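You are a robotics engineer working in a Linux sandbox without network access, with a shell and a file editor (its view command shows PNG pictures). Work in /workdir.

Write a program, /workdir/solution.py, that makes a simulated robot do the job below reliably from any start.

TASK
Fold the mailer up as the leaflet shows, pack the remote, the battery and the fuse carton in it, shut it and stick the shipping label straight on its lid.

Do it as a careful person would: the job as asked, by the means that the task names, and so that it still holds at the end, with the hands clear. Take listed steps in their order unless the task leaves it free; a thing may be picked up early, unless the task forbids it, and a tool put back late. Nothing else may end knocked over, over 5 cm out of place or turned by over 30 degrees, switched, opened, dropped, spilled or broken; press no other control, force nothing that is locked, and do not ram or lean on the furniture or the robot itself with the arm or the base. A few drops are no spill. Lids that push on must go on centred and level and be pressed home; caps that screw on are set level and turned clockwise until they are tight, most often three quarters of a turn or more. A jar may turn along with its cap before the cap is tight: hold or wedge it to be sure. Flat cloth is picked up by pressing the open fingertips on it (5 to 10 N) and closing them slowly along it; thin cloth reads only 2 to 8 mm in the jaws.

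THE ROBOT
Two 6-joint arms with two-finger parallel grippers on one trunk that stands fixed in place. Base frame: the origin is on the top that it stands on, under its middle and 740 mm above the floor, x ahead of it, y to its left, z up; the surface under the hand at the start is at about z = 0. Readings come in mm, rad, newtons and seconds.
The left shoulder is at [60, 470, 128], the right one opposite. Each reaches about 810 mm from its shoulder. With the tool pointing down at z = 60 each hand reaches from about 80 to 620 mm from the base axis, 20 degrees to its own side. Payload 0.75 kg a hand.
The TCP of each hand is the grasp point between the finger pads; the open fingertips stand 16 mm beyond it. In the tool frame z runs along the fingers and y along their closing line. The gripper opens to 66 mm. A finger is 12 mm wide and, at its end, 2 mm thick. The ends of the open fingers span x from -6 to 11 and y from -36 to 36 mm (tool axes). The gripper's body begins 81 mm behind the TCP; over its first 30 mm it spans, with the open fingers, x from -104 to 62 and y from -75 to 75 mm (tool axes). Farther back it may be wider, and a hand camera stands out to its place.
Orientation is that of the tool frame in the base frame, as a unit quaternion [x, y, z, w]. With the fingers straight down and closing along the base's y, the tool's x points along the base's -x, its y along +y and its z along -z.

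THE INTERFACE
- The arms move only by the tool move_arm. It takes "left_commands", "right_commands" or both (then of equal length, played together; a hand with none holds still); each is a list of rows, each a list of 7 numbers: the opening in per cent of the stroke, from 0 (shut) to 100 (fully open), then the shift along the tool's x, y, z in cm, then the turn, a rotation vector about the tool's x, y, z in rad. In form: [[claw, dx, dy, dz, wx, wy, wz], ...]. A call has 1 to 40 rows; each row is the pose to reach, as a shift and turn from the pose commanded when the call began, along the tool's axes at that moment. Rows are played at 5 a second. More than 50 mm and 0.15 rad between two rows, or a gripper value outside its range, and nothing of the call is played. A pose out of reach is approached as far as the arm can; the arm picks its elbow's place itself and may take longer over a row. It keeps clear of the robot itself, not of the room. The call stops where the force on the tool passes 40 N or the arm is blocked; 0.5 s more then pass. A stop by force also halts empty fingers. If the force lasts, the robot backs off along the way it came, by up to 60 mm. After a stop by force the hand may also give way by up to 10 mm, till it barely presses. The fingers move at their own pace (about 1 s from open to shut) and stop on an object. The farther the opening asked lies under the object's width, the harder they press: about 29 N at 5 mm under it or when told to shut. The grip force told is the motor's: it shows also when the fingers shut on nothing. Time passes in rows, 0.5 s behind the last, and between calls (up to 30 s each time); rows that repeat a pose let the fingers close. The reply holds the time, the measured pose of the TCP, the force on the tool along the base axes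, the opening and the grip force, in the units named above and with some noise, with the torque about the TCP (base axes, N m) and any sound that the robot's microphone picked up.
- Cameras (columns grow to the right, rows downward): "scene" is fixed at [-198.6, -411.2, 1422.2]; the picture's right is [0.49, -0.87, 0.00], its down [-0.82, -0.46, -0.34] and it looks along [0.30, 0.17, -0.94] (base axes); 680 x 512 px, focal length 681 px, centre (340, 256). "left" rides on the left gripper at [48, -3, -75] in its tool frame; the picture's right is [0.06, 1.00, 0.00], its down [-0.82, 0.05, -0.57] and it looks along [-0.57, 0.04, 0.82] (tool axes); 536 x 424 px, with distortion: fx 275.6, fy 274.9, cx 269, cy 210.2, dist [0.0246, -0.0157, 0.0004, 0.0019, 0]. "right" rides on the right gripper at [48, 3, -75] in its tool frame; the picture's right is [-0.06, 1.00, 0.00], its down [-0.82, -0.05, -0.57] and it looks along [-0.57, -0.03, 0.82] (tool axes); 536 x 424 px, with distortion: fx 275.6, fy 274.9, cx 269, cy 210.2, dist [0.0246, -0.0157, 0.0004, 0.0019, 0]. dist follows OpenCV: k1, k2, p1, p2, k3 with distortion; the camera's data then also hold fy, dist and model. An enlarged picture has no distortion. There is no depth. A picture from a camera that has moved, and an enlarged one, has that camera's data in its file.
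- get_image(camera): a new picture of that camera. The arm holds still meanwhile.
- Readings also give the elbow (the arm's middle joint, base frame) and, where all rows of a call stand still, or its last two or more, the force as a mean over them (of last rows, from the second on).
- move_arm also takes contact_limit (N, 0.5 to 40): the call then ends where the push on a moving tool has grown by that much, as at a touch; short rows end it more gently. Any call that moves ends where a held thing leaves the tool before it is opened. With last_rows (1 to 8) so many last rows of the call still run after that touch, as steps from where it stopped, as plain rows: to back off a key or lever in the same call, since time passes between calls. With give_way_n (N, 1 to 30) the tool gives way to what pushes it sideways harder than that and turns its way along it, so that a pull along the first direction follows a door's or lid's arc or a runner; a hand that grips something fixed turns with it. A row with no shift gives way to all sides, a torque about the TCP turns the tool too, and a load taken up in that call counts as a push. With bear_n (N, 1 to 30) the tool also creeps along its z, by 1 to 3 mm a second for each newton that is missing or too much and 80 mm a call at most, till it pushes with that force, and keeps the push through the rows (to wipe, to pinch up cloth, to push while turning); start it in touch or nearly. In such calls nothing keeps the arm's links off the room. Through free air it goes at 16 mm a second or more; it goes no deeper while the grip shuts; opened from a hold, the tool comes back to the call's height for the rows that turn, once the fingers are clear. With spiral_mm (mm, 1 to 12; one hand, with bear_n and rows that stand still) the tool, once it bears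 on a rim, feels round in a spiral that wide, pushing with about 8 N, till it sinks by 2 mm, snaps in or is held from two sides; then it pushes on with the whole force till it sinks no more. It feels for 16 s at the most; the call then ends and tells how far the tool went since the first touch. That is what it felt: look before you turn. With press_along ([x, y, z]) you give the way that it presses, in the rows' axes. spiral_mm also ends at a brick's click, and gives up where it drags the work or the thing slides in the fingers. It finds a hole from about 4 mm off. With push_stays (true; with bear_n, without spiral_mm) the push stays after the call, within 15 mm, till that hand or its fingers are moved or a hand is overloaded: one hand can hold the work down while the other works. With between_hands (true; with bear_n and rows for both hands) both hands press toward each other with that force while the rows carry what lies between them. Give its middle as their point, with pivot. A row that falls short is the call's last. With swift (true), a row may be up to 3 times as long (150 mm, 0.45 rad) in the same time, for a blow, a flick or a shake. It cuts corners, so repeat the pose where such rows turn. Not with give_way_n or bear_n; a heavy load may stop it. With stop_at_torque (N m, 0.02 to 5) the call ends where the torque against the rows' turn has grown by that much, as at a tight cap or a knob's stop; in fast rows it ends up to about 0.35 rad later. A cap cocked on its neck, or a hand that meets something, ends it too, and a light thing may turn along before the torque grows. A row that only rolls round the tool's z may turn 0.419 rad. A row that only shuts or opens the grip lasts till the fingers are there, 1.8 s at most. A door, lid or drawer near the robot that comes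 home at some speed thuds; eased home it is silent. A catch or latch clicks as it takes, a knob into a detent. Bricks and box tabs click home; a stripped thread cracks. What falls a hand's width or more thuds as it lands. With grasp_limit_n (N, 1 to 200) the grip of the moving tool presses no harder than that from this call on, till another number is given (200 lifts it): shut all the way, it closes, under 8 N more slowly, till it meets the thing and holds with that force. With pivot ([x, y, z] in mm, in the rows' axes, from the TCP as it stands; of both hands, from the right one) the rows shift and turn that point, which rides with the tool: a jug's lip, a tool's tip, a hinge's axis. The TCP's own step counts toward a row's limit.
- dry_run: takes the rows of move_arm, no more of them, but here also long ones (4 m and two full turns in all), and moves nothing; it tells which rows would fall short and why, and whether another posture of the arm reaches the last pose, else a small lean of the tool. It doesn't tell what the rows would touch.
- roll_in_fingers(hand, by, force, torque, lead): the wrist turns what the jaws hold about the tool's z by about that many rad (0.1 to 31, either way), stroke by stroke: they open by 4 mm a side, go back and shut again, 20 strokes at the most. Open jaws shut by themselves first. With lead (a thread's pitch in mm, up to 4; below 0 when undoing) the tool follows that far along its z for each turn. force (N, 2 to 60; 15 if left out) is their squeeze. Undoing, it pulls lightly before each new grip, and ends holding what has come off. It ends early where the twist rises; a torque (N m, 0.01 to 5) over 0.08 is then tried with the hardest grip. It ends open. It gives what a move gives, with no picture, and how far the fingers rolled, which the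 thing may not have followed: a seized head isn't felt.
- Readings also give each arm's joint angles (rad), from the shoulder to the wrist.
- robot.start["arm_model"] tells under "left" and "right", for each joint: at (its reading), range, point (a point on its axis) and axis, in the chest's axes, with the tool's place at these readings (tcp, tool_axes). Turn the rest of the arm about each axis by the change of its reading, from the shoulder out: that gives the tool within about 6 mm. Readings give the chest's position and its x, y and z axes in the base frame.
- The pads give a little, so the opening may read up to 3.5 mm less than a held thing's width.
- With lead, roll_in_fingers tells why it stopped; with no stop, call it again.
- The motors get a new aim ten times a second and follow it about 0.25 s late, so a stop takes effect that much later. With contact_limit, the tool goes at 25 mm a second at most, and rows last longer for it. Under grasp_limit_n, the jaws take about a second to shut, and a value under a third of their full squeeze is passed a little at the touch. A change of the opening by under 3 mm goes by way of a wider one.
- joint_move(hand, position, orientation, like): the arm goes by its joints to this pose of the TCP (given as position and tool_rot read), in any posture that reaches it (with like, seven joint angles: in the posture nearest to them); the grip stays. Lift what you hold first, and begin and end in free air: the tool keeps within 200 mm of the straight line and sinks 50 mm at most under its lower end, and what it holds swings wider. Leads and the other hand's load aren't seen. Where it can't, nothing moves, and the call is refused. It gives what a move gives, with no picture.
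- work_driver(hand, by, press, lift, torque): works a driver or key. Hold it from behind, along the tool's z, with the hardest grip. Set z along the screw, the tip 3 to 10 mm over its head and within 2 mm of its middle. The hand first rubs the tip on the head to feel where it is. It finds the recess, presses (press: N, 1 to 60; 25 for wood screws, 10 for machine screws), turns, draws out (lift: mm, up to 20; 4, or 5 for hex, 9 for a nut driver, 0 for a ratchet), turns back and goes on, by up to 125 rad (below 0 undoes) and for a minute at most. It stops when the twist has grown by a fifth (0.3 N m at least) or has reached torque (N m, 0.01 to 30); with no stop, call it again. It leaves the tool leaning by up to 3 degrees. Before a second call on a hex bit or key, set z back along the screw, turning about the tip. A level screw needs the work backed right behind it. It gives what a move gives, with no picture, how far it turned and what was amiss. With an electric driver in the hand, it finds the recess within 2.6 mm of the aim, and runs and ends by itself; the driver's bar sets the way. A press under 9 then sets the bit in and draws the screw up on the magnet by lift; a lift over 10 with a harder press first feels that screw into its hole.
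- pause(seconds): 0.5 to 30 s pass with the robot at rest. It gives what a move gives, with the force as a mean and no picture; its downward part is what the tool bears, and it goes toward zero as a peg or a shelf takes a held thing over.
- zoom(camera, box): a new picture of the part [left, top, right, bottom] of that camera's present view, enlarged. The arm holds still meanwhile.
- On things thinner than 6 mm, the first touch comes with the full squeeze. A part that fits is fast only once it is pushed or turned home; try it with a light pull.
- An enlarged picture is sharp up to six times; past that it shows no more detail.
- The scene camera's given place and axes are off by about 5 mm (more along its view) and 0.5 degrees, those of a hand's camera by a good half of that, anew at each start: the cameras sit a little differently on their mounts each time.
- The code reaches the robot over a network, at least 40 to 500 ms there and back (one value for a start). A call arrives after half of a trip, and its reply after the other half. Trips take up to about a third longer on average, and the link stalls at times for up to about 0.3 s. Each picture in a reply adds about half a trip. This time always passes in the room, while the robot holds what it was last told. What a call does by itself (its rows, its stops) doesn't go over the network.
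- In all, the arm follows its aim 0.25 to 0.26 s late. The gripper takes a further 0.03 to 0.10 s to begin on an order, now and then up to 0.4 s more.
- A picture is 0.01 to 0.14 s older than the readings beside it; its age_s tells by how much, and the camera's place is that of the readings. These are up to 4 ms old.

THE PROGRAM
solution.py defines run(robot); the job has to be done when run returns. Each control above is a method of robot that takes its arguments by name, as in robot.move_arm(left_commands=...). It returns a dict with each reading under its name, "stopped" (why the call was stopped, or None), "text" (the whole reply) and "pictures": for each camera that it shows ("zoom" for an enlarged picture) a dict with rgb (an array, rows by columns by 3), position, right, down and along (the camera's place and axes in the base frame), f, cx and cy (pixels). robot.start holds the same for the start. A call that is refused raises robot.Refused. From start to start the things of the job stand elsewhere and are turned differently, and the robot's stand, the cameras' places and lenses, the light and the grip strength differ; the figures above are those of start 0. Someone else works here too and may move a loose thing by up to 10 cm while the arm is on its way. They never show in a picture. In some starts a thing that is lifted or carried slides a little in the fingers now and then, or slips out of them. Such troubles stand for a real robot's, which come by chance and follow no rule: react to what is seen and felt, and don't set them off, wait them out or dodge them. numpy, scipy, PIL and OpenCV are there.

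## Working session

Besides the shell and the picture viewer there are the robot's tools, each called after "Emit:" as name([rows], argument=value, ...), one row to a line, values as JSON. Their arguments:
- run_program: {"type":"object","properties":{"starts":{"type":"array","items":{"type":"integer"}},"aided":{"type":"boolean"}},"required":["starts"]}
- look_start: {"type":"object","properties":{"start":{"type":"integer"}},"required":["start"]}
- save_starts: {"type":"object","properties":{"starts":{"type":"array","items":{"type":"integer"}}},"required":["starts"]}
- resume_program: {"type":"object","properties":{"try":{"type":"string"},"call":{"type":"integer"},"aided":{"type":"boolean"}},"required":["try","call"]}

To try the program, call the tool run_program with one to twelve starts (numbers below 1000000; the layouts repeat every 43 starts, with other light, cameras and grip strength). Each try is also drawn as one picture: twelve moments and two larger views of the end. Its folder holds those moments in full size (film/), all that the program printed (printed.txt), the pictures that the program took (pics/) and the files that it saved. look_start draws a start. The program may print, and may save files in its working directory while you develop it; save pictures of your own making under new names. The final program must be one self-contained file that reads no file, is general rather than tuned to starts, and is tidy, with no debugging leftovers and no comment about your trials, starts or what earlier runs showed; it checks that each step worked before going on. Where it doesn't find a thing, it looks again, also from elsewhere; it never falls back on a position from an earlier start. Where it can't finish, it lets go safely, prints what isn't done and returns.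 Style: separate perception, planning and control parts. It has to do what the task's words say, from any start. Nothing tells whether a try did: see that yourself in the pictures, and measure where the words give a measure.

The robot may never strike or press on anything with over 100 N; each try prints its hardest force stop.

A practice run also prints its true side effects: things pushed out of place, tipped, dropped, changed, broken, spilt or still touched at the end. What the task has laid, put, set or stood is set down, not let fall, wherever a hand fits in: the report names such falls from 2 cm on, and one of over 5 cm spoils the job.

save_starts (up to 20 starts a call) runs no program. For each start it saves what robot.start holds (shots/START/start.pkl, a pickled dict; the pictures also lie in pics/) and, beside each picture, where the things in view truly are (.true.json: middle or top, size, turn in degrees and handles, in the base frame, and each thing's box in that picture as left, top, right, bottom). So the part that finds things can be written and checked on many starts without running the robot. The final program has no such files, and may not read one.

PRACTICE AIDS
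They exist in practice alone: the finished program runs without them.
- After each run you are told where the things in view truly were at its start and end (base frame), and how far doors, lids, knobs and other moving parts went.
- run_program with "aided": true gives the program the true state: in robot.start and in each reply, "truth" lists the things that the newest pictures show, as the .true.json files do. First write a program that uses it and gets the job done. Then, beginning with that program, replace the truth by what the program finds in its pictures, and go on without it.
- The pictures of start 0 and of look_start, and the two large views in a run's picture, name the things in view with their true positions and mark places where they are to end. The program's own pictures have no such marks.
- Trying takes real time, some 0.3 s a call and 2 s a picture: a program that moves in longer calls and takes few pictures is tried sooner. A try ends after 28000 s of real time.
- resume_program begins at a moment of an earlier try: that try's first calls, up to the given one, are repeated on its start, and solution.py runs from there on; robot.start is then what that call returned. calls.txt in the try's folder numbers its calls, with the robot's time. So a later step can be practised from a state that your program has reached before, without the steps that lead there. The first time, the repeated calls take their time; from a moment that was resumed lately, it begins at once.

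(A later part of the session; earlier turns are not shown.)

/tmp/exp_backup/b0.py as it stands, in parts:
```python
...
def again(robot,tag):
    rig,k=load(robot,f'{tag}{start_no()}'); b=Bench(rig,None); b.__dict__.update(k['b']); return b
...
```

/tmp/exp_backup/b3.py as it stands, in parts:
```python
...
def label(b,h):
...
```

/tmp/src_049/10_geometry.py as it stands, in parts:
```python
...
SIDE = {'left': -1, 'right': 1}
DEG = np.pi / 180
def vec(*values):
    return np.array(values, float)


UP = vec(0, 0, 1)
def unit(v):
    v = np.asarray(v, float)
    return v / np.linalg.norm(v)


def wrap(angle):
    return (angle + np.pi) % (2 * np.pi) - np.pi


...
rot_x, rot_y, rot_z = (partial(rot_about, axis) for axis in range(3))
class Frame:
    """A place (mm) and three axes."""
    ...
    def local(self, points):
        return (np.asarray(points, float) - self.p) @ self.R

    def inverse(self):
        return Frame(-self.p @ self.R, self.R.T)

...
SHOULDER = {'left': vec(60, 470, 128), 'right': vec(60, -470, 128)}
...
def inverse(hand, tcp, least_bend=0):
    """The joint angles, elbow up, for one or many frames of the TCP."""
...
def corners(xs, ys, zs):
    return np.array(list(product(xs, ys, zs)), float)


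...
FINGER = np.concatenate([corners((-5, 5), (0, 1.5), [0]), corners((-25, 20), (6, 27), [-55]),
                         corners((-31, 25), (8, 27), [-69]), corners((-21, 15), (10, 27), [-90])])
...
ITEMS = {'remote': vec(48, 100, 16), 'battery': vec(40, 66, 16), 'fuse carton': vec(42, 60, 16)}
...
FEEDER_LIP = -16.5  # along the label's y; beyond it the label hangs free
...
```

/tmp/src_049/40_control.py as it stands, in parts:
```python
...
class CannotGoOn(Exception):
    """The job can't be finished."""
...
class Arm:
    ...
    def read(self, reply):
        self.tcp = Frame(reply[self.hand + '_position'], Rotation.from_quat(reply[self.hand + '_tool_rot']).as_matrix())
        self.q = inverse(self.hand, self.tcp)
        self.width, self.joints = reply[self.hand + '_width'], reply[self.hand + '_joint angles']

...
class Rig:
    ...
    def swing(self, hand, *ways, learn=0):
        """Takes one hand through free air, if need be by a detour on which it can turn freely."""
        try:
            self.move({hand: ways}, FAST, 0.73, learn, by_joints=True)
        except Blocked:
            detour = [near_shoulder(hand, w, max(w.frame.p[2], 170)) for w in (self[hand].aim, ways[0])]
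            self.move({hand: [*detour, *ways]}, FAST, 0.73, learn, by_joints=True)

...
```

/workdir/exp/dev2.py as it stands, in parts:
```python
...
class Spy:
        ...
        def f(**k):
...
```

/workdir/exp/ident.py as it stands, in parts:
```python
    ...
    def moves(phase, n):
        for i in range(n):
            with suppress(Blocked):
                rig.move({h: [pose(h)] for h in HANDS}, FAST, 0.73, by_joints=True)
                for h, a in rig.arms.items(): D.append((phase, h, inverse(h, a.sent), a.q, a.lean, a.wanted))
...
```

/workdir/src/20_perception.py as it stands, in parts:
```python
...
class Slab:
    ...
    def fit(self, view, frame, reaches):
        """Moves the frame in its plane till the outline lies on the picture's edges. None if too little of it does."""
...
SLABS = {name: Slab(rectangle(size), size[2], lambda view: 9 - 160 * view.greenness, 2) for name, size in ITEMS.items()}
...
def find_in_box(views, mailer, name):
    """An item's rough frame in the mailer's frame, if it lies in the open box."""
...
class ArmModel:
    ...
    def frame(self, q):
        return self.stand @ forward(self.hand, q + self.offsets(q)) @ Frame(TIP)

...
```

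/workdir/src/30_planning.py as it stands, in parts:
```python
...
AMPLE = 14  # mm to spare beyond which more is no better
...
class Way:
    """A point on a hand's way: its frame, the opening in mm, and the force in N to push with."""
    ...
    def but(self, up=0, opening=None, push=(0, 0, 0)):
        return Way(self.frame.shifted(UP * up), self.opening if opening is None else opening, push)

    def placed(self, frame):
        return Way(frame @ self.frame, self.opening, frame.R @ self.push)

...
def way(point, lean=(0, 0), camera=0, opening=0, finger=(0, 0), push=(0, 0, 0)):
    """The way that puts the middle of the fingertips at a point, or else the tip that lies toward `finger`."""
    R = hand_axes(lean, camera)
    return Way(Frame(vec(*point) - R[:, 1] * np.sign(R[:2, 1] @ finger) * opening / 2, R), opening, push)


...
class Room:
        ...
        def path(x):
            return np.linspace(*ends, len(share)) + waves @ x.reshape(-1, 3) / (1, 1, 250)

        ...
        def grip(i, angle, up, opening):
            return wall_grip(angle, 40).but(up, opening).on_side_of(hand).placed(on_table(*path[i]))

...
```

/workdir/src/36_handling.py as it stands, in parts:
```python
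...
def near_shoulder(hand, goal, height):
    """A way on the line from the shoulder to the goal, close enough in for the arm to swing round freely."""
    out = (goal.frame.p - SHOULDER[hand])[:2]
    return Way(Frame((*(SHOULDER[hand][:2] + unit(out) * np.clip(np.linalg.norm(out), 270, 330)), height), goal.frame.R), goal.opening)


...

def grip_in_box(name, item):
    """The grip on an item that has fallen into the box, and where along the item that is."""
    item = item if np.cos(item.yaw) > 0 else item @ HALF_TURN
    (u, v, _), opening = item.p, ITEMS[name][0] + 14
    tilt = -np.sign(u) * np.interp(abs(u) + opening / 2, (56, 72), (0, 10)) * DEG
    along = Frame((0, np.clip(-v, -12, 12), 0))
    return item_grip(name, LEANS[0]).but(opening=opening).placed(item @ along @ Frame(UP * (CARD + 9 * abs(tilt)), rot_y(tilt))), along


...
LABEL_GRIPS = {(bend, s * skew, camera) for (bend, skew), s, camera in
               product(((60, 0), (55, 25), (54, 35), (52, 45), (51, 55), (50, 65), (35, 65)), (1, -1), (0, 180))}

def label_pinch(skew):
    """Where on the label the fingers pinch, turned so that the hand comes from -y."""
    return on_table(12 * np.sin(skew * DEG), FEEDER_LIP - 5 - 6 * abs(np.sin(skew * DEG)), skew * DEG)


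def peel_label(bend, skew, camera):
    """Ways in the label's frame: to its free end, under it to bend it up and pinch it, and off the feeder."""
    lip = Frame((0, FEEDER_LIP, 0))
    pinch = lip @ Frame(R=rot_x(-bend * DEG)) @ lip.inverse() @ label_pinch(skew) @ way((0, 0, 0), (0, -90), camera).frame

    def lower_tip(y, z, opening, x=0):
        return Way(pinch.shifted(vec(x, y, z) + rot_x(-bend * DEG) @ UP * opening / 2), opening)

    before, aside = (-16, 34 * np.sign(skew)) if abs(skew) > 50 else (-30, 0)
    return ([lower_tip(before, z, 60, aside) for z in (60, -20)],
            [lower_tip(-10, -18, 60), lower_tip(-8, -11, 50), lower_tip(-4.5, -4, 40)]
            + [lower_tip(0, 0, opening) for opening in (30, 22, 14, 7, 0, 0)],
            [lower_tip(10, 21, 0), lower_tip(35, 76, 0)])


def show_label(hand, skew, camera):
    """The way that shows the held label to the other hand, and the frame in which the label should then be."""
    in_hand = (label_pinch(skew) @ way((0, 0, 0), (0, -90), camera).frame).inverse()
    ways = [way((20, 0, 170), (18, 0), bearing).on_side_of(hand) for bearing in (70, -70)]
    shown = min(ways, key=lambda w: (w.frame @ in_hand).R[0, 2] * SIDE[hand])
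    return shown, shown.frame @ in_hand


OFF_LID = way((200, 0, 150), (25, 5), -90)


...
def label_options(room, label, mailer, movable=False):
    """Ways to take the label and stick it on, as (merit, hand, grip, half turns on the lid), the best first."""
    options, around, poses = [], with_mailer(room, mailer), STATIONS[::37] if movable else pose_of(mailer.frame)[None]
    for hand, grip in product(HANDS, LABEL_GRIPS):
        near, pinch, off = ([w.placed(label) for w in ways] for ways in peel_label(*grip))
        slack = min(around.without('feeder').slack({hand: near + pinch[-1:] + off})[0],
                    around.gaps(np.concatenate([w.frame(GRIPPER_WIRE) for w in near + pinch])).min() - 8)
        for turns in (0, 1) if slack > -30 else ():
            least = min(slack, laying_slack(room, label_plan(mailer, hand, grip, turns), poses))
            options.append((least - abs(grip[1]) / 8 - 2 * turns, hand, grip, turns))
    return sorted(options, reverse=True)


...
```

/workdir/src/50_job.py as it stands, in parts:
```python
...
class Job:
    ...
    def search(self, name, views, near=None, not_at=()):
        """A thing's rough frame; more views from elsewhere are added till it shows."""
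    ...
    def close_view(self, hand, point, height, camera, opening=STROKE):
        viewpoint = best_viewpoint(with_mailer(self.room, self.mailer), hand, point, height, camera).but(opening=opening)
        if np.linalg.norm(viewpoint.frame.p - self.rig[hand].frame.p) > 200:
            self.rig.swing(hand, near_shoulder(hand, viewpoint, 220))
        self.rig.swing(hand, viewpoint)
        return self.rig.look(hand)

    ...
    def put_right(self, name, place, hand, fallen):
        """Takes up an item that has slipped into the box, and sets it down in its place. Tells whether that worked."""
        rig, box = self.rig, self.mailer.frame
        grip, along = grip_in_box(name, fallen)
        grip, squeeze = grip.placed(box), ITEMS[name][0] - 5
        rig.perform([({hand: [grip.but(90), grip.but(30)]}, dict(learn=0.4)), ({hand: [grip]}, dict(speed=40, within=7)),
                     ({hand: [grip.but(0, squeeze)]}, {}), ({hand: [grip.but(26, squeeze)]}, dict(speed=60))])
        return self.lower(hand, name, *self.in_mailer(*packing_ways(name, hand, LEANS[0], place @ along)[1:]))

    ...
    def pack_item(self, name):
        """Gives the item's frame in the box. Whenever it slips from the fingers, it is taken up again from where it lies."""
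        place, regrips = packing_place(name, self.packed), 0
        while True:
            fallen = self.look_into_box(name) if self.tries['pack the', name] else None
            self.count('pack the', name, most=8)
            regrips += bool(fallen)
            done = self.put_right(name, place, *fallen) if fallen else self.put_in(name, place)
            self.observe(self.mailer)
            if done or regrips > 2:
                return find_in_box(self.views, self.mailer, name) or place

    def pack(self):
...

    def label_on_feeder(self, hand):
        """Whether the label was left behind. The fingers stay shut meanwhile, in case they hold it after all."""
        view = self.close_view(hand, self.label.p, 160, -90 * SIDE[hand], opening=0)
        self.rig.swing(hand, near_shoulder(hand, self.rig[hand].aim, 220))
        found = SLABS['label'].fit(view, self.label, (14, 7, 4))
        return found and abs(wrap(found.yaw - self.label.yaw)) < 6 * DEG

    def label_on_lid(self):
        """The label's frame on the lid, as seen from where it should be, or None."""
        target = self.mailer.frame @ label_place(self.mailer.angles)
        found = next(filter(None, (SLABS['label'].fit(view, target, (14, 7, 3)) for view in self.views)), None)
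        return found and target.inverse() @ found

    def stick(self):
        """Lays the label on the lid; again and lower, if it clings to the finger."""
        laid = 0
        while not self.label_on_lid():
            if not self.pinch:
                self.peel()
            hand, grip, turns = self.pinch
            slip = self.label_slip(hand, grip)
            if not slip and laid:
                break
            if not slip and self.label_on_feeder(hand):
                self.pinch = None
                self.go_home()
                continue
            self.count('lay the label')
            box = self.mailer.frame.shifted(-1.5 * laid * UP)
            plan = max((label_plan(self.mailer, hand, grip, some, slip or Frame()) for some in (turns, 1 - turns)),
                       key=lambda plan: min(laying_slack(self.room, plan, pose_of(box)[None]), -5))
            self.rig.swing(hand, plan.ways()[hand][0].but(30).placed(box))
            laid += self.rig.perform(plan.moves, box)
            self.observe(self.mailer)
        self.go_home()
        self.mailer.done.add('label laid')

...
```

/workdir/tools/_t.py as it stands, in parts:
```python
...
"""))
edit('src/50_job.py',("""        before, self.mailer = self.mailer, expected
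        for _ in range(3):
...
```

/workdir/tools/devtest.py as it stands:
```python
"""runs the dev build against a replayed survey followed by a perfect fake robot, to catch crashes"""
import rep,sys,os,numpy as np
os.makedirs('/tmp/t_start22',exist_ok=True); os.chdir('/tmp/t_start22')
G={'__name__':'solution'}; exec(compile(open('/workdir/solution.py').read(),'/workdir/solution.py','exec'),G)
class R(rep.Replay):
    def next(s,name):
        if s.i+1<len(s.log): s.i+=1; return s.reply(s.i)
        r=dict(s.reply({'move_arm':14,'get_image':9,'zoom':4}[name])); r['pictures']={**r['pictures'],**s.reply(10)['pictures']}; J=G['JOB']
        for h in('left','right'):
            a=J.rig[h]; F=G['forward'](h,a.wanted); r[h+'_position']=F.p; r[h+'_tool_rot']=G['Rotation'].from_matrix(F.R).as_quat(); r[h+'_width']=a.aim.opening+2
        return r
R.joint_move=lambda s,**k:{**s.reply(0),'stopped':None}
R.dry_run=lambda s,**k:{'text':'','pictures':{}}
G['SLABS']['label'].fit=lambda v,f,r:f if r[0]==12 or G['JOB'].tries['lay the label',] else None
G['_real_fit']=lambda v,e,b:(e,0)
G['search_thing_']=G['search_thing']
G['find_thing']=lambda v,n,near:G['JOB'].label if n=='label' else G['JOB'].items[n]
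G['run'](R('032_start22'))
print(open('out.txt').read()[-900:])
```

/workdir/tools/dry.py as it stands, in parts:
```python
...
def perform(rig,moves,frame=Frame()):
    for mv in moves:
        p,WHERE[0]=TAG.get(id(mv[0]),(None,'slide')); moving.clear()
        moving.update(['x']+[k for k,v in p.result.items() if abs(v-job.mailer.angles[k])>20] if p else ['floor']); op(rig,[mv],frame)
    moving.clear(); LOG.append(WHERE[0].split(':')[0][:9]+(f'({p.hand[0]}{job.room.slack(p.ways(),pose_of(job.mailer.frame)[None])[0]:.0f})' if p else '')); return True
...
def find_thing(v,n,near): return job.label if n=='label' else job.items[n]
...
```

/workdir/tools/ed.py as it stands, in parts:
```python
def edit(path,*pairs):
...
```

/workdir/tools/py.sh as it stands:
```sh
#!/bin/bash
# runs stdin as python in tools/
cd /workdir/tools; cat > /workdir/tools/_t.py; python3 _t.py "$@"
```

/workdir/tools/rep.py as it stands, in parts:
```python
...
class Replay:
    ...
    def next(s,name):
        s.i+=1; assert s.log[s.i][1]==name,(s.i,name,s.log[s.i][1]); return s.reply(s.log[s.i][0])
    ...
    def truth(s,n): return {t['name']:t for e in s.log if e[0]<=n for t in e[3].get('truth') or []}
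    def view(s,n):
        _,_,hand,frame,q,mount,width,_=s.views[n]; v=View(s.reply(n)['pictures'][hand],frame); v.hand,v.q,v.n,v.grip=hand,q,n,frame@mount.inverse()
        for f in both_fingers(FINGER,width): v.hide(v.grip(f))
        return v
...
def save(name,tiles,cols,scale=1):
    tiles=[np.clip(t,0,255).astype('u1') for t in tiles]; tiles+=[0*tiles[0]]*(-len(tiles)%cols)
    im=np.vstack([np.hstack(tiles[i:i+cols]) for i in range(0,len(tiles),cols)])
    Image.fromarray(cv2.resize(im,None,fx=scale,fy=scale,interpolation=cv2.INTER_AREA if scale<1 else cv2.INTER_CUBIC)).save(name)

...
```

```bash
cd /workdir; cat > tools/peelstat.py <<'E'
import glob,re,sys,os,collections,numpy as np,pickle
from rep import Replay
S=collections.defaultdict(list)
for r in sorted(sum((glob.glob(f'/workdir/runs/{p}*') for p in sys.argv[1:]),[])):
    if not os.path.exists(r+'/log.pkl'): continue
    L=open(r+'/moves.txt').read().split('\n'); g=None; R=None
    for i,l in enumerate(L):
        if l.startswith('  label ('): g=tuple(abs(int(x)) for x in re.search(r'\((\d+), (-?\d+), \d+\)',l).groups())
        m=re.match(r'#(\d+) \S+ peel:\d+ \w\[.*?\] e\[(.*?)\] F\[(.*?)\] w(-?\d+)',l)
        if m and g and int(m[4])<30 and re.search(r'peel.* w(59|60|61)',L[i-1]+L[i-2]):
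            R=R or Replay(r); n=int(m[1]); e=np.linalg.norm([float(x) for x in m[2].split()]); F=np.linalg.norm([float(x) for x in m[3].split()][:2])
            a,b=(R.truth(k)['label feeder']['centre'] for k in (n-1,9999))
            S[g].append(f'{e:.0f}/{F:.0f}'+(f'/P{np.linalg.norm(np.subtract(a,b)):.0f}' if np.linalg.norm(np.subtract(a,b))>1.5 else '')+(f'/w{m[4]}' if int(m[4])>1 else '')); g=None
for g,v in sorted(S.items()): print(g,*v)
E
cd tools; python3 peelstat.py 04[2-9] 05
```

```text
(50, 65) 3/4 5/8 4/9 4/10 2/3 4/10 1/2 2/3 3/5 3/5 2/3
(51, 55) 5/6
(52, 45) 7/6 3/2 3/4 2/1 2/1
(54, 35) 1/4 4/5 3/7 2/1 2/4 3/2
(55, 25) 4/5 2/3 4/6 4/8 4/4 5/4
(60, 0) 9/8 5/8 4/7/w24 3/6 2/1 2/9 8/7 6/5 3/4 1/3 5/6 2/6 5/5 8/6/w2 2/6 5/8 3/5 11/8 2/7 4/5 2/5
(75, 0) 2/5
```

```bash
cd /workdir; tools/py.sh <<'E'
from rep import *
for run in ('053_start354','053_start348'):
  R=Replay(run); last={}
  for n,name,k,r in R.log:
    for t in r.get('truth') or []:
        if t['name'] in('label feeder','shipping label') and n<395:
            c=(t['centre'],round(t['yaw']))
            if c!=last.get(t['name']): print(n,t['name'],c)
            last[t['name']]=c
R=Replay('053_start354')
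ns=[n for n in R.views if n>364 and R.views[n][2]=='right'][:2]; print(ns)
save('/tmp/a.png',[R.view(n).rgb for n in ns],2)
E
ls runs/053_start354/pics | sed -n 1,5p
```

```text
0 shipping label ([354.0, -391.0, 75.0], -70)
10 label feeder ([395.0, -376.0, 38.0], -70)
370 shipping label ([382.0, -381.0, 75.0], -69)
0 label feeder ([333.0, -324.0, 38.0], -82)
5 shipping label ([290.0, -330.0, 75.0], -82)
391 shipping label ([300.0, -329.0, 87.0], -82)
392 shipping label ([317.0, -325.0, 136.0], -82)
393 shipping label ([317.0, -325.0, 187.0], -83)
394 shipping label ([328.0, 30.0, 169.0], -12)
[365, 378]
000_left.json
000_left.png
000_right.json
000_right.png
000_scene.json
```

View /tmp/a.png

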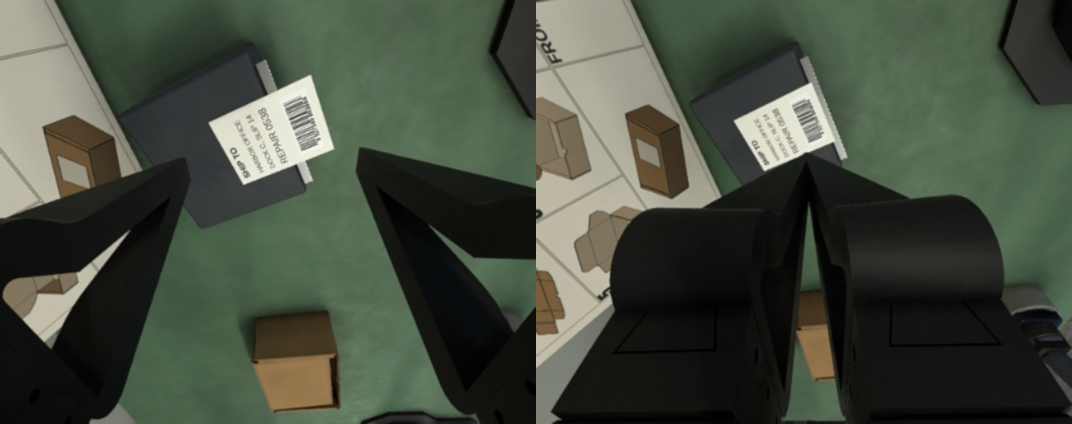

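```bash
cd /workdir; cat > tools/peelgeo.py <<'E'
from rep import *
faces={s:ConvexHull(FINGER*(1,s,1)).equations for s in (1,-1)}
strip=corners(np.linspace(-29,29,59),np.linspace(-26.7,0,14),[0])
def gap(w,theta):
    p=strip@rot_x(-theta*DEG).T+(0,-13.3,0); s=-np.sign(w.frame.R[2,1])
    q=(w.frame@Frame((0,s*w.opening/2,0))).local(p); f=faces[s]
    return (q@f[:,:3].T+f[:,3]).max(1).min(), w.frame((0,s*w.opening/2,0))
for g in sorted(LABEL_GRIPS):
    if g[1]<0: continue
    near,pinch,off=peel_label(*g); o=[]
    for w in near[1:]+pinch[:-5]:
        d,tip=gap(w,0); th=next((t for t in range(0,90) if gap(w,t)[0]>0),90)
        if tip[2]>0 and th==0: th=max([t for t in range(90) if gap(w,t)[0]<0],default=0)
        o.append(f'({tip[0]:.0f},{tip[1]:.0f},{tip[2]:.0f})'+(f'gap{d:.1f}' if th==0 else f'{th}°'))
    print(g,*o)
E
cd tools; python3 peelgeo.py
```

```text
(35, 65, 0) (45,-41,-14)gap15.3 (11,-35,-12)gap7.7 (11,-33,-5)gap0.7 (11,-30,2)17° (11,-25,6)29°
(35, 65, 180) (45,-41,-14)gap14.3 (11,-35,-12)gap7.8 (11,-33,-5)gap0.8 (11,-30,2)16° (11,-25,6)29°
(50, 65, 0) (45,-39,-12)gap12.7 (11,-33,-10)gap2.3 (11,-31,-3)12° (11,-28,4)29° (11,-23,8)41°
(50, 65, 180) (45,-39,-12)gap12.0 (11,-33,-10)gap2.4 (11,-31,-3)12° (11,-28,4)29° (11,-23,8)41°
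(51, 55, 0) (44,-39,-12)gap12.9 (10,-33,-10)gap1.9 (10,-31,-3)13° (10,-27,4)30° (10,-23,8)42°
(51, 55, 180) (44,-39,-12)gap12.4 (10,-33,-10)gap2.0 (10,-31,-3)13° (10,-27,4)30° (10,-23,8)42°
(52, 45, 0) (8,-52,-13)gap17.0 (8,-32,-11)gap1.5 (8,-30,-4)14° (8,-27,3)31° (8,-22,7)43°
(52, 45, 180) (8,-52,-13)gap17.0 (8,-32,-11)gap1.6 (8,-30,-4)13° (8,-27,3)31° (8,-22,7)43°
(54, 35, 0) (7,-51,-13)gap16.8 (7,-31,-11)gap0.9 (7,-29,-4)16° (7,-26,3)33° (7,-21,7)45°
(54, 35, 180) (7,-51,-13)gap16.9 (7,-31,-11)gap0.9 (7,-29,-4)15° (7,-26,3)33° (7,-21,7)45°
(55, 25, 0) (5,-51,-14)gap16.8 (5,-31,-12)gap0.6 (5,-29,-5)16° (5,-25,2)33° (5,-21,6)46°
(55, 25, 180) (5,-51,-14)gap16.9 (5,-31,-12)gap0.6 (5,-29,-5)16° (5,-25,2)33° (5,-21,6)45°
(60, 0, 0) (0,-49,-16)gap16.5 (0,-29,-14)3° (0,-27,-7)20° (0,-24,0)36° (0,-19,4)49°
(60, 0, 180) (-0,-49,-16)gap16.5 (-0,-29,-14)3° (-0,-27,-7)20° (-0,-24,0)36° (-0,-19,4)49°
```

```bash
cd /workdir; tools/py.sh <<'E'
from ed import edit
edit('src/36_handling.py',
("""               product(((60, 0), (55, 25),""","""               product(((52, 0), (60, 0), (55, 25),"""),
("""    \"\"\"Ways in the label's frame: to its free end, under it to bend it up and pinch it, and off the feeder.\"\"\"
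""","""def show_label""","""    \"\"\"Ways in the label's frame: to its free end, under it to bend it up and pinch it, and off the feeder.\"\"\"
    lip = Frame((0, FEEDER_LIP, 0))
    pinch = lip @ Frame(R=rot_x(-bend * DEG)) @ lip.inverse() @ label_pinch(skew) @ way((0, 0, 0), (0, -90), camera).frame
    _, y, z = pinch.p

    def lower_tip(y, z, opening, aside=0):
        return Way(Frame(vec(pinch.p[0] + aside, y, z) + rot_x(-bend * DEG) @ UP * opening / 2, pinch.R), opening)

    before, aside = (-39, 34 * np.sign(skew)) if abs(skew) > 50 else (-50, 0)
    # The finger meets the label going straight up: any push along the flat label would shoot it back over the feeder.
    return ([lower_tip(before, height, 63, aside) for height in (65, -19)],
            [lower_tip(-31, -19, 63), lower_tip(-31.5, -10, 56), lower_tip(-31, z - 7, 48), lower_tip(y - 6, z - 2, 40)]
            + [lower_tip(y, z, opening) for opening in (30, 22, 14, 7, 0, 0)],
            [lower_tip(y + 10, z + 21, 0), lower_tip(y + 35, z + 76, 0)])


def draw_label(hand, label, place):
    \"\"\"Ways in which shut fingers draw a label that has slid back on the feeder to its place.\"\"\"
    x, y, _ = SHOULDER[hand] - place.p
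    start, end = (way(frame((0, 10, 0)), unit((x, y)) * 10, np.arctan2(y, x) / DEG + 180) for frame in (label, place))
    return [start.but(40), start.but(8), start, start.but(push=-4 * UP), end.but(push=-4 * UP), end, end.but(60)]


"""),
("""            options.append((least - abs(grip[1]) / 8 - 2 * turns, hand, grip, turns))""","""            options.append((least - max(grip[0] - 55, 0) / 2 - abs(grip[1]) / 8 - 2 * turns, hand, grip, turns))"""))
edit('src/50_job.py',
("""    def label_on_feeder(self, hand):""","""    def label_on_lid""","""    def label_left_behind(self, hand):
        \"\"\"Whether the label is still on the feeder; if it has slid back there, it is drawn out again.\"\"\"
        rig = self.rig
        view = self.close_view(hand, self.label.p, 160, -90 * SIDE[hand], opening=0)
        found = next(filter(None, (SLABS['label'].fit(view, self.label @ Frame((0, by, 0)), (14, 7, 4)) for by in (0, 15, 30, 45))), None)
        left = found and abs(wrap(found.yaw - self.label.yaw)) < 10 * DEG
        if left and self.label.local(found.p)[1] > 5:
            ways = draw_label(hand, found, self.label)
            rig.perform([({hand: ways[:2]}, dict(learn=0.5, by_joints=True)), ({hand: ways[2:]}, dict(speed=30))])
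        rig.swing(hand, near_shoulder(hand, rig[hand].aim, 220))
        return left or find_thing(view, 'label', self.label.p)

"""),("self.label_on_feeder(hand)","self.label_left_behind(hand)"))
E
cd tools; python3 peelgeo.py | grep ", 0) "; cd ..; for r in runs/052* runs/053*; do echo -n "${r##*start}:$(grep -h "^  label (" $r/out.txt | head -1| sed "s/[ ']//g;s/label//") "; done
```

```text
(35, 65, 0) (45,-39,-19)gap19.6 (11,-31,-19)gap12.0 (11,-32,-10)gap4.4 (11,-31,-1)9° (11,-31,4)19° (11,-25,6)29°
(50, 65, 0) (45,-39,-19)gap17.8 (11,-31,-19)gap7.4 (11,-32,-10)gap1.1 (11,-31,1)19° (11,-29,6)30° (11,-23,8)41°
(51, 55, 0) (44,-39,-19)gap17.5 (10,-31,-19)gap6.8 (10,-32,-10)gap0.8 (10,-31,1)19° (10,-29,6)30° (10,-23,8)42°
(52, 0, 0) (0,-50,-19)gap20.4 (0,-31,-19)gap6.8 (0,-32,-10)gap0.9 (0,-31,-3)13° (0,-26,2)29° (0,-20,4)42°
(52, 45, 0) (8,-50,-19)gap19.7 (8,-31,-19)gap6.4 (8,-32,-10)gap0.6 (8,-31,0)19° (8,-28,5)31° (8,-22,7)43°
(54, 35, 0) (7,-50,-19)gap19.6 (7,-31,-19)gap5.7 (7,-32,-10)gap0.1 (7,-31,-0)19° (7,-27,5)32° (7,-21,7)45°
(55, 25, 0) (5,-50,-19)gap19.6 (5,-31,-19)gap5.4 (5,-32,-10)1° (5,-31,-1)19° (5,-27,4)33° (5,-21,6)46°
(60, 0, 0) (0,-50,-19)gap19.3 (0,-31,-19)gap4.0 (0,-32,-10)4° (0,-31,-3)18° (0,-25,2)36° (0,-19,4)49°
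301:(-5,(right,(50,-65,0),1)) 303: 306:(6,(left,(50,-65,0),0)) 308:(14,(right,(60,0,180),0)) 313:(9,(right,(55,-25,0),1)) 317:(6,(right,(52,-45,0),1)) 318:(6,(right,(50,65,180),0)) 320:(10,(right,(54,35,180),0)) 323:(6,(right,(52,-45,0),1)) 327:(8,(right,(54,-35,0),1)) 333:(9,(right,(55,-25,0),1)) 334:(3,(right,(50,-65,0),1)) 345:(14,(right,(60,0,180),0)) 347:(6,(right,(52,-45,0),1)) 348:(14,(right,(60,0,180),0)) 352:(7,(right,(54,-35,0),1)) 354:(14,(right,(60,0,180),0)) 358:(14,(right,(60,0,180),0)) 362:(14,(right,(60,0,0),0)) 367:(9,(right,(55,-25,0),1)) 373:(14,(right,(60,0,0),0)) 381:(14,(left,(60,0,0),0)) 383: 385:(8,(right,(54,-35,0),1)) 
```

```bash
cd /workdir; grep -h " put_in:" runs/049*/moves.txt runs/052*/moves.txt runs/053*/moves.txt | grep -o " w[0-9]* |" | sort | uniq -c | tr '\n' ' '; for r in 367 385; do grep -A14 "@.* pack" runs/053_start$r/out.txt | cut -c1-160; grep -E "put_right|lower" runs/053_start$r/moves.txt | cut -c1-90 | head -12; done; cat exp/d.py
```

```text
      1  w35 |      93  w39 |      39  w40 |     125  w41 |       1  w42 |       3  w43 |      41  w46 |      74  w47 |      98  w48 |       2  w53 |      40  w54 |       4  w55 | @239 pack
  label (9, ('right', (55, -25, 0), 1))
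  slide to [285.  30. -90.]
  #248 580s (282,30,-90.0) d(0,-3,0.0) 
  #251 saw remote err(-1,0,0.1)
  #253 saw remote err(-0,0,-0.0)
  TEST DROP remote 0.33
  #267 616s (282,30,-90.0) d(-0,0,-0.1) 
  in box remote (-46,-30,-180.0)
  looked rem[-44 -18  44] 180 t45 bat[-180 -191    8] -120 t0 fus[-348  225    8] -146 t0 shi[381 -73  75] -23 t0
  #281 646s (291,32,-92.1) d(-2,8,-2.1) 
  in box remote (-40,-0,-167.9)
  #284 saw battery err(-0,-0,0.2)
  #286 saw battery err(-0,-1,0.6)
  #301 691s (291,32,-92.1) d(0,0,0.0) 
#264 612s lower:2290 l[-200 -70 126] e[-0.1 -0.1 0.8] F[5 2 2] w53 | [279, 31, 2] -90 t0 F
#275 634s lower:2284 l[-34 14 42] e[-0.6 -0.2 -0.4] F[-9 -4 -1] w44 | [278, 32, 2] -90 t0 
#276 636s lower:2287 l[-51 21 17] e[-1.5 -0.2 0.8] F[-7 -3 -1] w44 | [288, 33, 2] -92 t0 F
#277 638s lower:2288 l[-48 22 18] e[-1.5 1. 1.3] F[-7 -3 0] w54 | [288, 33, 2] -92 t0 F89 
#278 641s lower:2290 l[-200 -69 126] e[-0.2 1.1 0.7] F[6 1 2] w54 | [288, 33, 2] -92 t0 F8
#295 680s lower:2284 l[37 1 40] e[-0.1 -0.8 -1. ] F[2 2 2] w39 | [288, 33, 2] -92 t0 F89 B
#296 682s lower:2287 l[53 2 14] e[-0.6 0.4 -1.4] F[1 1 1] w39 | [288, 33, 2] -92 t0 F89 B8
#297 683s lower:2288 l[49 3 12] e[-1.3 0.5 -3.5] F[7 2 -3] w46 | [288, 33, 2] -92 t0 F89 B
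#298 686s lower:2290 l[-200 -71 126] e[0.2 -0.5 1. ] F[5 2 1] w46 | [288, 33, 2] -92 t0 F8
#318 732s lower:2290 l[-199 -71 126] e[1.1 -1.2 0.5] F[4 2 1] w48 | [288, 33, 2] -92 t0 F8
#329 756s lower:2290 l[-200 -70 126] e[0.2 -0.2 0.8] F[4 2 1] w48 | [288, 33, 2] -92 t0 F8
#340 779s lower:2290 l[-199 -69 127] e[1. 0.6 1.8] F[6 3 1] w48 | [288, 33, 2] -92 t0 F89 
@300 pack
  label (8, ('right', (54, -35, 0), 1))
  slide to [285.  30. -90.]
  #309 735s (284,26,-90.8) d(4,-1,-0.8) 
  #312 saw remote err(0,2,0.4)
  #314 saw remote err(-1,2,0.2)
  TEST DROP remote 0.26
  #329 788s (284,27,-90.8) d(-0,0,-0.1) 
  in box remote (-21,-32,-179.2)
  looked rem[-23 -21  45] 0 t46 bat[-428   -0    8] 78 t0 fus[-324  181    8] -150 t0 shi[392 -81  75] -14 t0
  #343 817s (287,27,-91.0) d(-0,3,-0.1) 
  in box remote (-41,-3,-179.0)
  #345 saw battery err(0,1,1.0)
  #347 saw battery err(0,1,1.1)
  #363 868s (286,27,-91.1) d(0,-0,-0.1) 
#326 783s lower:2290 l[-199 -70 128] e[0.9 0.2 2.7] F[5 2 2] w54 | [277, 29, 2] -90 t0 F88
#337 805s lower:2284 l[-34 14 43] e[-0.2 -0.1 0.3] F[-9 -3 -2] w45 | [276, 29, 2] -90 t0 F
#338 807s lower:2287 l[-51 21 17] e[-2.1 0.4 0.1] F[-7 -4 0] w45 | [280, 30, 2] -90 t0 F88
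#339 808s lower:2288 l[-46 23 17] e[0.7 2.3 0.9] F[-2 -1 1] w54 | [280, 30, 2] -90 t0 F88 
#340 812s lower:2290 l[-199 -70 126] e[0.5 0.1 1.4] F[5 1 1] w54 | [280, 30, 2] -90 t0 F88
#357 856s lower:2284 l[36 2 42] e[-0.4 -0.4 0.8] F[2 0 2] w40 | [280, 30, 2] -90 t0 F88 B8
#358 858s lower:2287 l[53 3 16] e[-0.1 1.4 0.2] F[0 1 2] w40 | [280, 30, 2] -90 t0 F88 B84
#359 859s lower:2288 l[50 3 13] e[0.1 1. -2.9] F[3 2 -2] w46 | [280, 30, 2] -90 t0 F88 B84
#360 863s lower:2290 l[-201 -70 126] e[-1.3 -0.2 0.9] F[5 2 0] w46 | [280, 30, 2] -90 t0 F
#379 907s lower:2290 l[-200 -71 125] e[-0.3 -0.5 -0.1] F[6 2 1] w48 | [280, 30, 2] -90 t0 
#390 931s lower:2290 l[-200 -72 125] e[-0.4 -2.1 -0.4] F[5 2 0] w48 | [280, 30, 2] -90 t0 
#401 955s lower:2290 l[-200 -71 125] e[0. -1. 0.1] F[5 2 1] w48 | [280, 30, 2] -90 t0 F88 
RESUME, STAGES = None, 'survey set_up fold pack stick inspect'
MOST = 3
_put_in = Job.put_in
def put_in(j, name, place):
    k = (list(ITEMS).index(name) + VARIANT) % 3; rng = np.random.default_rng(VARIANT + k); rig = j.rig
    if j.tries['pack the', name] == 1 and (k == 0 or k == 1 and VARIANT % 2):
        def mv(ways, *a, **kw):
            if kw.get('learn') == 0.3:
                del rig.move; (hand, (a, b)), = ways.items()
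                s = rng.uniform(0.9, 1) if k == 0 else rng.uniform(0.1, 0.8)
                at = Way(a.frame.toward(b.frame, s), a.opening); say(f'  TEST DROP {name} {s:.2f}')
                rig.move({hand: [a, at]}); rig.move({hand: [at.but(0, a.opening + 16)]}); rig.move({hand: [at, b]})
            else: Rig.move(rig, ways, *a, **kw)
        rig.move = mv
    return _put_in(j, name, place)
Job.put_in = put_in
wrap_call(Job, 'look_into_box', lambda r, j, n: say('  looked', in_box()))
```

```bash
cd /workdir; for r in runs/04[39]* runs/05[23]*; do echo -n "$(grep -h 'in box remote' $r/out.txt | tail -1 | cut -d' ' -f6)$(grep -h '^   rem' $r/out.txt | tail -1 | grep -o 'rem\[[^]]*\]' | tr -s ' '| cut -c4-) "; done; echo;  grep -h 'in box [bf]' runs/049*/out.txt runs/052*/out.txt | grep -o '(.*\|None' | tr '\n' ' '
```

```text
(-49,9,-176.4)[-58 8 11]  (-48,8,-177.3)[-52 8 11] (-48,5,-179.6)[-54 6 11] (-44,8,177.6)[-52 7 11] (-47,5,-176.7)[-51 5 11] (-46,5,-179.8)[-51 7 11] (-47,8,179.7)[-53 7 11] (-47,6,-179.9)[-53 7 11] (-49,5,-173.3)[-51 7 11] (-46,5,174.1)[-52 8 11] (-45,8,-177.1)[-50 7 11] (-47,3,179.0)[-54 7 11] (-49,4,-179.4)[-56 7 11] None[-58 6 11] (-44,7,-176.5)[-49 7 11] (-44,5,172.5)[-48 5 11] (-45,10,178.2)[-54 7 11] (-46,10,178.4)[-51 7 11] None[-55 8 11] (-48,9,-175.8)[-55 7 11] (-48,6,-172.4)[-53 7 11] (-49,8,-176.7)[-52 7 11] (-45,5,-173.0)[-52 6 11] (-43,7,177.9)[-52 7 11]  (-52,5,176.6)[-53 7 11] (-48,9,-179.2)[-58 7 11] (-53,4,179.7)[-55 8 11] (-40,8,-179.2)[-46 7 11] None[-53 7 11] (-47,4,178.0)[-52 7 11] (-44,0,179.3)[-51 -1 11] (-49,5,-179.0) (-48,7,-178.7)[-53 7 11] (-51,6,179.8)[-56 7 11] (-48,6,-176.7)[-55 6 11] (-43,6,-179.9)[-50 8 11] (-42,7,-176.9)[-49 7 11] (-45,6,-179.8)[-51 6 11] (-44,6,-176.0)[-50 7 11] (-47,7,173.2)[-51 7 11] (-42,7,-176.0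)[-50 7 11] (-40,-0,-167.9)[-50 -2 11] (-49,7,-176.2)[-53 6 11] (-45,6,179.4)[-51 8 11]  (-41,-3,-179.0)[-46 -3 11] 
(53,-1,174.0) (2,3,-176.0) (51,2,175.6) (3,4,-179.5) (50,-1,179.0) (-1,4,179.0) (51,-4,178.5) (12,1,173.5) (53,0,177.5) (12,1,-177.5) (51,3,178.2) (7,4,173.3) (53,-2,178.4) (9,-0,173.4) (51,2,178.7) (3,3,-171.3) (48,-1,174.2) (4,-1,-175.8) (54,-1,-177.4) (9,2,172.6) (51,4,178.2) (7,5,-176.7) (53,-4,-178.0) (12,-1,172.0) (50,0,-177.1) (10,3,177.9) (53,1,-178.3) (1,3,-173.3) (52,3,175.9) (4,6,-179.2) (55,-1,179.7) (7,-1,179.7) (56,2,-179.2) (12,1,-179.2) (54,1,179.3) (2,2,-170.7) (52,3,-177.0) (11,1,178.1) (56,-1,174.2) (8,4,179.3) (52,1,176.3) (4,4,-178.6) None (53,1,-175.2) (1,2,179.8) 
```

```bash
cd /workdir; tools/py.sh <<'E'
from ed import edit
edit('src/50_job.py',("""            if done or regrips > 2:
                return find_in_box(self.views, self.mailer, name) or place
""","""            seen = find_in_box(self.views, self.mailer, name) or place
            if (done and leaves_room_for_flap(name, seen)) or regrips > 2:
                return seen
"""),("({hand: [grip.but(26, squeeze)]}, dict(speed=60))","({hand: [grip.but(80, squeeze)]}, dict(speed=80))"))
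edit('src/36_handling.py',("""def grip_in_box(name, item):""","""def leaves_room_for_flap(name, item):
    return item.p[1] - ITEMS[name][1] / 2 > -48.5


def grip_in_box(name, item):"""))
E
cat > exp/p.py <<'E'
RESUME, STAGES = None, 'survey set_up stick'
MOST = 3
_stick2, _peel_label = Job.stick, peel_label
def stick2(j):
    global LABEL_GRIPS, laying_slack, peel_label
    laying_slack = lambda *a: AMPLE
    if VARIANT in (354, 348): LABEL_GRIPS = {g for g in LABEL_GRIPS if g[0] == 60}
    if VARIANT in (362, 373, 381):
        def peel_label(*g):
            near, pinch, off = _peel_label(*g)
            if j.tries['look at the label',] < 2:
                a = near[1].but(16); b = a.placed(Frame((0, {362: 31, 373: 22, 381: 30}[VARIANT], 0)))
                pinch = [a, b, a, a.but(40), a.but(40, 0), a.but(40, 0), a.but(40, 0), a.but(40, 0), a.but(40, 0), a.but(40, 0)]
            return near, pinch, off
    count = j.count
    def c(*w, **k):
        if w == ('lay the label',): raise CannotGoOn('test over')
        count(*w, **k)
    j.count = c
    _stick2(j)
Job.stick = stick2
E
./mk.sh exp/dev2.py exp/p.py; cd tools; timeout 300 python3 devtest.py 2>&1 | tail -5; cd ..
```

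```text
@69 stick
  label (8, ('right', (52, -45, 0), 0))
  GET CLEAR None
END 14s real 20s  | rem[-221  251    8] 164 t0 bat[-345   31    8] -37 t0 fus[-231 -124    8] 40 t0 shi[410 -20  75] 18 t0

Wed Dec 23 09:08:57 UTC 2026
```

Emit:
run_program(starts=[354,348,358,383,327,301,306,317,333,362,373,381], aided=true)

```text
start 354: the program ran to its end; ended at 186 s after 98 calls; force stops 1, the hardest at 40 N; side effects: return label is still touched; picture: runs/054_start354/film.png
truly, at the start (base frame, mm): mailer middle [189.0, -12.0, 2.0], turned -105.0 degrees; remote middle [514.0, 148.0, 8.0], turned -38.0 degrees; mailer inside top [193.0, -13.0, 3.0], turned -105.0 degrees; battery middle [254.0, 270.0, 8.0], turned 107.0 degrees; fuse carton middle [312.0, 410.0, 8.0], turned 85.0 degrees; shipping label middle [354.0, -391.0, 75.0], turned -70.0 degrees; mailer back wall middle [280.0, -36.0, 2.0], turned to -0.0 degrees (shut 90.0, open 0.0); mailer lid middle [370.0, -59.0, 2.0], turned to -0.0 degrees (shut 90.0, open 0.0); mailer right back ear middle [248.0, -153.0, 2.0], turned to 0.0 degrees (shut 90.0, open 0.0); mailer left back ear middle [309.0, 82.0, 2.0], turned to 0.0 degrees (shut 90.0, open 0.0); mailer right lid wing middle [342.0, -169.0, 2.0], turned to 0.0 degrees (shut 90.0, open 0.0); mailer left lid wing middle [399.0, 51.0, 2.0], turned to 0.0 degrees (shut 90.0, open 0.0); mailer right outer wall middle [155.0, -142.0, 2.0], turned to -0.0 degrees (shut 90.0, open 0.0); mailer left outer wall middle [222.0, 118.0, 2.0], turned to -0.0 degrees (shut 90.0, open 0.0); mailer tuck flap middle [457.0, -81.0, 2.0], turned to -0.0 degrees (shut 90.0, open 0.0); mailer left inner wall middle [242.0, 192.0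, 2.0], turned to 0.0 degrees (shut 90.0, open 0.0)
truly, at the end (base frame, mm): mailer middle [300.0, 73.0, 2.0], turned -84.0 degrees; remote middle [614.0, 288.0, 8.0], turned 22.0 degrees; mailer inside top [304.0, 74.0, 3.0], turned -84.0 degrees; battery middle [135.0, 288.0, 8.0], turned 166.0 degrees; fuse carton middle [312.0, 410.0, 8.0], turned 85.0 degrees; shipping label middle [298.0, 61.0, 157.0], turned 25.0 degrees; mailer back wall middle [394.0, 83.0, 2.0], turned to 0.0 degrees (shut 90.0, open 0.0); mailer front wall middle [206.0, 64.0, 2.0], turned to 0.0 degrees (shut 90.0, open 0.0); mailer right outer wall middle [313.0, -60.0, 2.0], turned to -0.0 degrees (shut 90.0, open 0.0); mailer right back ear middle [405.0, -38.0, 2.0], turned to 0.4 degrees (shut 90.0, open 0.0); mailer right front ear middle [219.0, -57.0, 2.0], turned to 0.0 degrees (shut 90.0, open 0.0); mailer right wall top middle [317.0, -99.0, 2.0], turned to 0.1 degrees (shut 90.0, open 0.0); mailer left outer wall middle [286.0, 207.0, 2.0], turned to 0.0 degrees (shut 90.0, open 0.0); mailer left back ear middle [380.0, 203.0, 2.0], turned to 0.0 degrees (shut 90.0, open 0.0); mailer left front ear middle [195.0, 185.0, 2.0], turned to 0.3 degrees (shut 90.0, open 0.0); mailer left inner wall middle [279.0, 283.0, 2.0], turned to 0.0 degrees (shut 90.0, open 0.0)
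truly, parts that move: mailer back wall turns from 90 (shut) to 0 (open) degrees: -0 at the start, -0 to -0 on the way, 0 at the end; mailer lid turns from 90 (shut) to 0 (open) degrees: -0 at the start, -0 to -0 on the way, -0 at the end; mailer right back ear turns from 90 (shut) to 0 (open) degrees: 0 at the start, 0 to 0.4 on the way, 0.4 at the end; mailer left back ear turns from 90 (shut) to 0 (open) degrees: 0 at the start, 0 to 0 on the way, 0 at the end; mailer right lid wing turns from 90 (shut) to 0 (open) degrees: 0 at the start, 0 to 0 on the way, 0 at the end; mailer left lid wing turns from 90 (shut) to 0 (open) degrees: 0 at the start, 0 to 0 on the way, 0 at the end; mailer right outer wall turns from 90 (shut) to 0 (open) degrees: -0 at the start, -0 to -0 on the way, -0 at the end; mailer left outer wall turns from 90 (shut) to 0 (open) degrees: -0 at the start, -0 to -0 on the way, 0 at the end
Stopped: test over. Not done: sticking the label on, pressing the label down, checking the parcel.

start 348: the program ran to its end; ended at 261 s after 121 calls; force stops 1, the hardest at 40 N; side effects: return label is still touched; picture: runs/054_start348/film.png
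truly, at the start (base frame, mm): mailer middle [183.0, 84.0, 2.0], turned -116.0 degrees; remote middle [455.0, 262.0, 8.0], turned -47.0 degrees; mailer inside top [187.0, 82.0, 3.0], turned -116.0 degrees; battery middle [329.0, 361.0, 8.0], turned -73.0 degrees; fuse carton middle [160.0, 328.0, 8.0], turned 164.0 degrees; label feeder middle [333.0, -324.0, 38.0], turned -82.0 degrees; leaflet middle [614.0, -393.0, 133.0], turned -95.0 degrees; mailer left inner wall middle [275.0, 274.0, 2.0], turned to 0.0 degrees (shut 90.0, open 0.0); mailer left wall top middle [259.0, 240.0, 2.0], turned to 0.0 degrees (shut 90.0, open 0.0); mailer left outer wall middle [242.0, 205.0, 2.0], turned to -0.0 degrees (shut 90.0, open 0.0); mailer left back ear middle [320.0, 152.0, 2.0], turned to 0.0 degrees (shut 90.0, open 0.0); mailer right lid wing middle [302.0, -100.0, 2.0], turned to 0.0 degrees (shut 90.0, open 0.0); mailer left front ear middle [152.0, 234.0, 2.0], turned to -0.0 degrees (shut 90.0, open 0.0)
truly, at the end (base frame, mm): mailer middle [297.0, 69.0, 2.0], turned -83.0 degrees; remote middle [536.0, 443.0, 8.0], turned -77.0 degrees; mailer inside top [301.0, 70.0, 3.0], turned -83.0 degrees; battery middle [249.0, 523.0, 8.0], turned -72.0 degrees; fuse carton middle [39.0, 269.0, 8.0], turned 164.0 degrees; shipping label middle [303.0, 63.0, 159.0], turned 26.0 degrees; mailer back wall middle [391.0, 81.0, 2.0], turned to -0.0 degrees (shut 90.0, open 0.0); mailer front wall middle [203.0, 58.0, 2.0], turned to 0.0 degrees (shut 90.0, open 0.0); mailer right outer wall middle [313.0, -64.0, 2.0], turned to 0.0 degrees (shut 90.0, open 0.0); mailer right back ear middle [404.0, -40.0, 2.0], turned to 0.3 degrees (shut 90.0, open 0.0); mailer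 right front ear middle [219.0, -62.0, 2.0], turned to 0.0 degrees (shut 90.0, open 0.0); mailer left outer wall middle [281.0, 202.0, 2.0], turned to 0.1 degrees (shut 90.0, open 0.0); mailer right wall top middle [318.0, -102.0, 2.0], turned to 0.0 degrees (shut 90.0, open 0.0); mailer left back ear middle [375.0, 201.0, 2.0], turned to 0.1 degrees (shut 90.0, open 0.0); mailer left front ear middle [190.0, 179.0, 2.0], turned to 0.4 degrees (shut 90.0, open 0.0); mailer left inner wall middle [272.0, 279.0, 2.0], turned to 0.0 degrees (shut 90.0, open 0.0)
truly, parts that move: mailer left inner wall turns from 90 (shut) to 0 (open) degrees: 0 at the start, 0 to 0 on the way, 0 at the end; mailer left wall top turns from 90 (shut) to 0 (open) degrees: 0 at the start, 0 to 0 on the way, 0 at the end; mailer left outer wall turns from 90 (shut) to 0 (open) degrees: -0 at the start, -0 to 0.1 on the way, 0.1 at the end; mailer left back ear turns from 90 (shut) to 0 (open) degrees: 0 at the start, 0 to 0.1 on the way, 0.1 at the end; mailer right lid wing turns from 90 (shut) to 0 (open) degrees: 0 at the start, 0 to 0.1 on the way, 0.1 at the end; mailer left front ear turns from 90 (shut) to 0 (open) degrees: -0 at the start, -0 to 0.4 on the way, 0.4 at the end; mailer front wall turns from 90 (shut) to 0 (open) degrees: 0 at the start, 0 to 0 on the way, 0 at the end; mailer right inner wall turns from 90 (shut) to 0 (open) degrees: 0 at the start, 0 to 0 on the way, -0 at the end
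Stopped: test over. Not done: sticking the label on, pressing the label down, checking the parcel.

start 358: the program ran to its end; ended at 232 s after 124 calls; force stops 1, the hardest at 40 N; side effects: return label is still touched; picture: runs/054_start358/film.png
truly, at the start (base frame, mm): mailer middle [166.0, -133.0, 2.0], turned -69.0 degrees; remote middle [423.0, 135.0, 8.0], turned -94.0 degrees; mailer inside top [170.0, -132.0, 3.0], turned -69.0 degrees; battery middle [184.0, 300.0, 8.0], turned 76.0 degrees; fuse carton middle [334.0, 220.0, 8.0], turned 168.0 degrees; shipping label middle [355.0, -377.0, 75.0], turned -89.0 degrees; mailer right lid wing middle [382.0, -171.0, 2.0], turned to 0.0 degrees (shut 90.0, open 0.0); mailer left lid wing middle [300.0, 40.0, 2.0], turned to 0.0 degrees (shut 90.0, open 0.0); mailer right back ear middle [297.0, -213.0, 2.0], turned to 0.0 degrees (shut 90.0, open 0.0); label feeder middle [398.0, -376.0, 38.0], turned -89.0 degrees; mailer tuck flap middle [424.0, -33.0, 2.0], turned to -0.0 degrees (shut 90.0, open 0.0); mailer lid middle [341.0, -65.0, 2.0], turned to -0.0 degrees (shut 90.0, open 0.0); mailer left back ear middle [209.0, 14.0, 2.0], turned to 0.0 degrees (shut 90.0, open 0.0); mailer back wall middle [255.0, -99.0, 2.0], turned to -0.0 degrees (shut 90.0, open 0.0); mailer right outer wall middle [215.0, -258.0, 2.0], turned to -0.0 degrees (shut 90.0, open 0.0); mailer right wall top middle [229.0, -294.0, 2.0], turned to 0.0 degrees (shut 90.0, open 0.0)
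truly, at the end (base frame, mm): mailer middle [298.0, 63.0, 2.0], turned -84.0 degrees; remote middle [481.0, 336.0, 8.0], turned -94.0 degrees; mailer inside top [302.0, 64.0, 3.0], turned -84.0 degrees; battery middle [124.0, 299.0, 8.0], turned 45.0 degrees; fuse carton middle [333.0, 399.0, 8.0], turned 138.0 degrees; shipping label middle [299.0, 45.0, 165.0], turned 25.0 degrees; mailer back wall middle [393.0, 73.0, 2.0], turned to -0.0 degrees (shut 90.0, open 0.0); mailer front wall middle [205.0, 53.0, 2.0], turned to 0.0 degrees (shut 90.0, open 0.0); mailer right outer wall middle [312.0, -70.0, 2.0], turned to -0.0 degrees (shut 90.0, open 0.0); mailer right back ear middle [404.0, -48.0, 2.0], turned to 0.1 degrees (shut 90.0, open 0.0); mailer right front ear middle [218.0, -67.0, 2.0], turned to 0.0 degrees (shut 90.0, open 0.0); mailer right wall top middle [317.0, -109.0, 2.0], turned to 0.1 degrees (shut 90.0, open 0.0); mailer left outer wall middle [284.0, 197.0, 2.0], turned to 0.0 degrees (shut 90.0, open 0.0); mailer left inner wall middle [276.0, 273.0, 2.0], turned to 0.0 degrees (shut 90.0, open 0.0); mailer left back ear middle [378.0, 194.0, 2.0], turned to 0.0 degrees (shut 90.0, open 0.0); mailer left front ear middle [193.0, 174.0, 2.0], turned to 0.1 degrees (shut 90.0, open 0.0)
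truly, parts that move: mailer right lid wing turns from 90 (shut) to 0 (open) degrees: 0 at the start, 0 to 0 on the way, 0 at the end; mailer left lid wing turns from 90 (shut) to 0 (open) degrees: 0 at the start, 0 to 0 on the way, 0 at the end; mailer right back ear turns from 90 (shut) to 0 (open) degrees: 0 at the start, 0 to 0.1 on the way, 0.1 at the end; mailer tuck flap turns from 90 (shut) to 0 (open) degrees: -0 at the start, -0 to -0 on the way, -0 at the end; mailer lid turns from 90 (shut) to 0 (open) degrees: -0 at the start, -0 to -0 on the way, 0 at the end; mailer left back ear turns from 90 (shut) to 0 (open) degrees: 0 at the start, 0 to 0 on the way, 0 at the end; mailer back wall turns from 90 (shut) to 0 (open) degrees: -0 at the start, -0 to -0 on the way, -0 at the end; mailer right outer wall turns from 90 (shut) to 0 (open) degrees: -0 at the start, -0 to -0 on the way, -0 at the end
Stopped: test over. Not done: sticking the label on, pressing the label down, checking the parcel.

start 383: the program ran to its end; ended at 184 s after 77 calls; force stops 0; side effects: return label is still touched; picture: runs/054_start383/film.png
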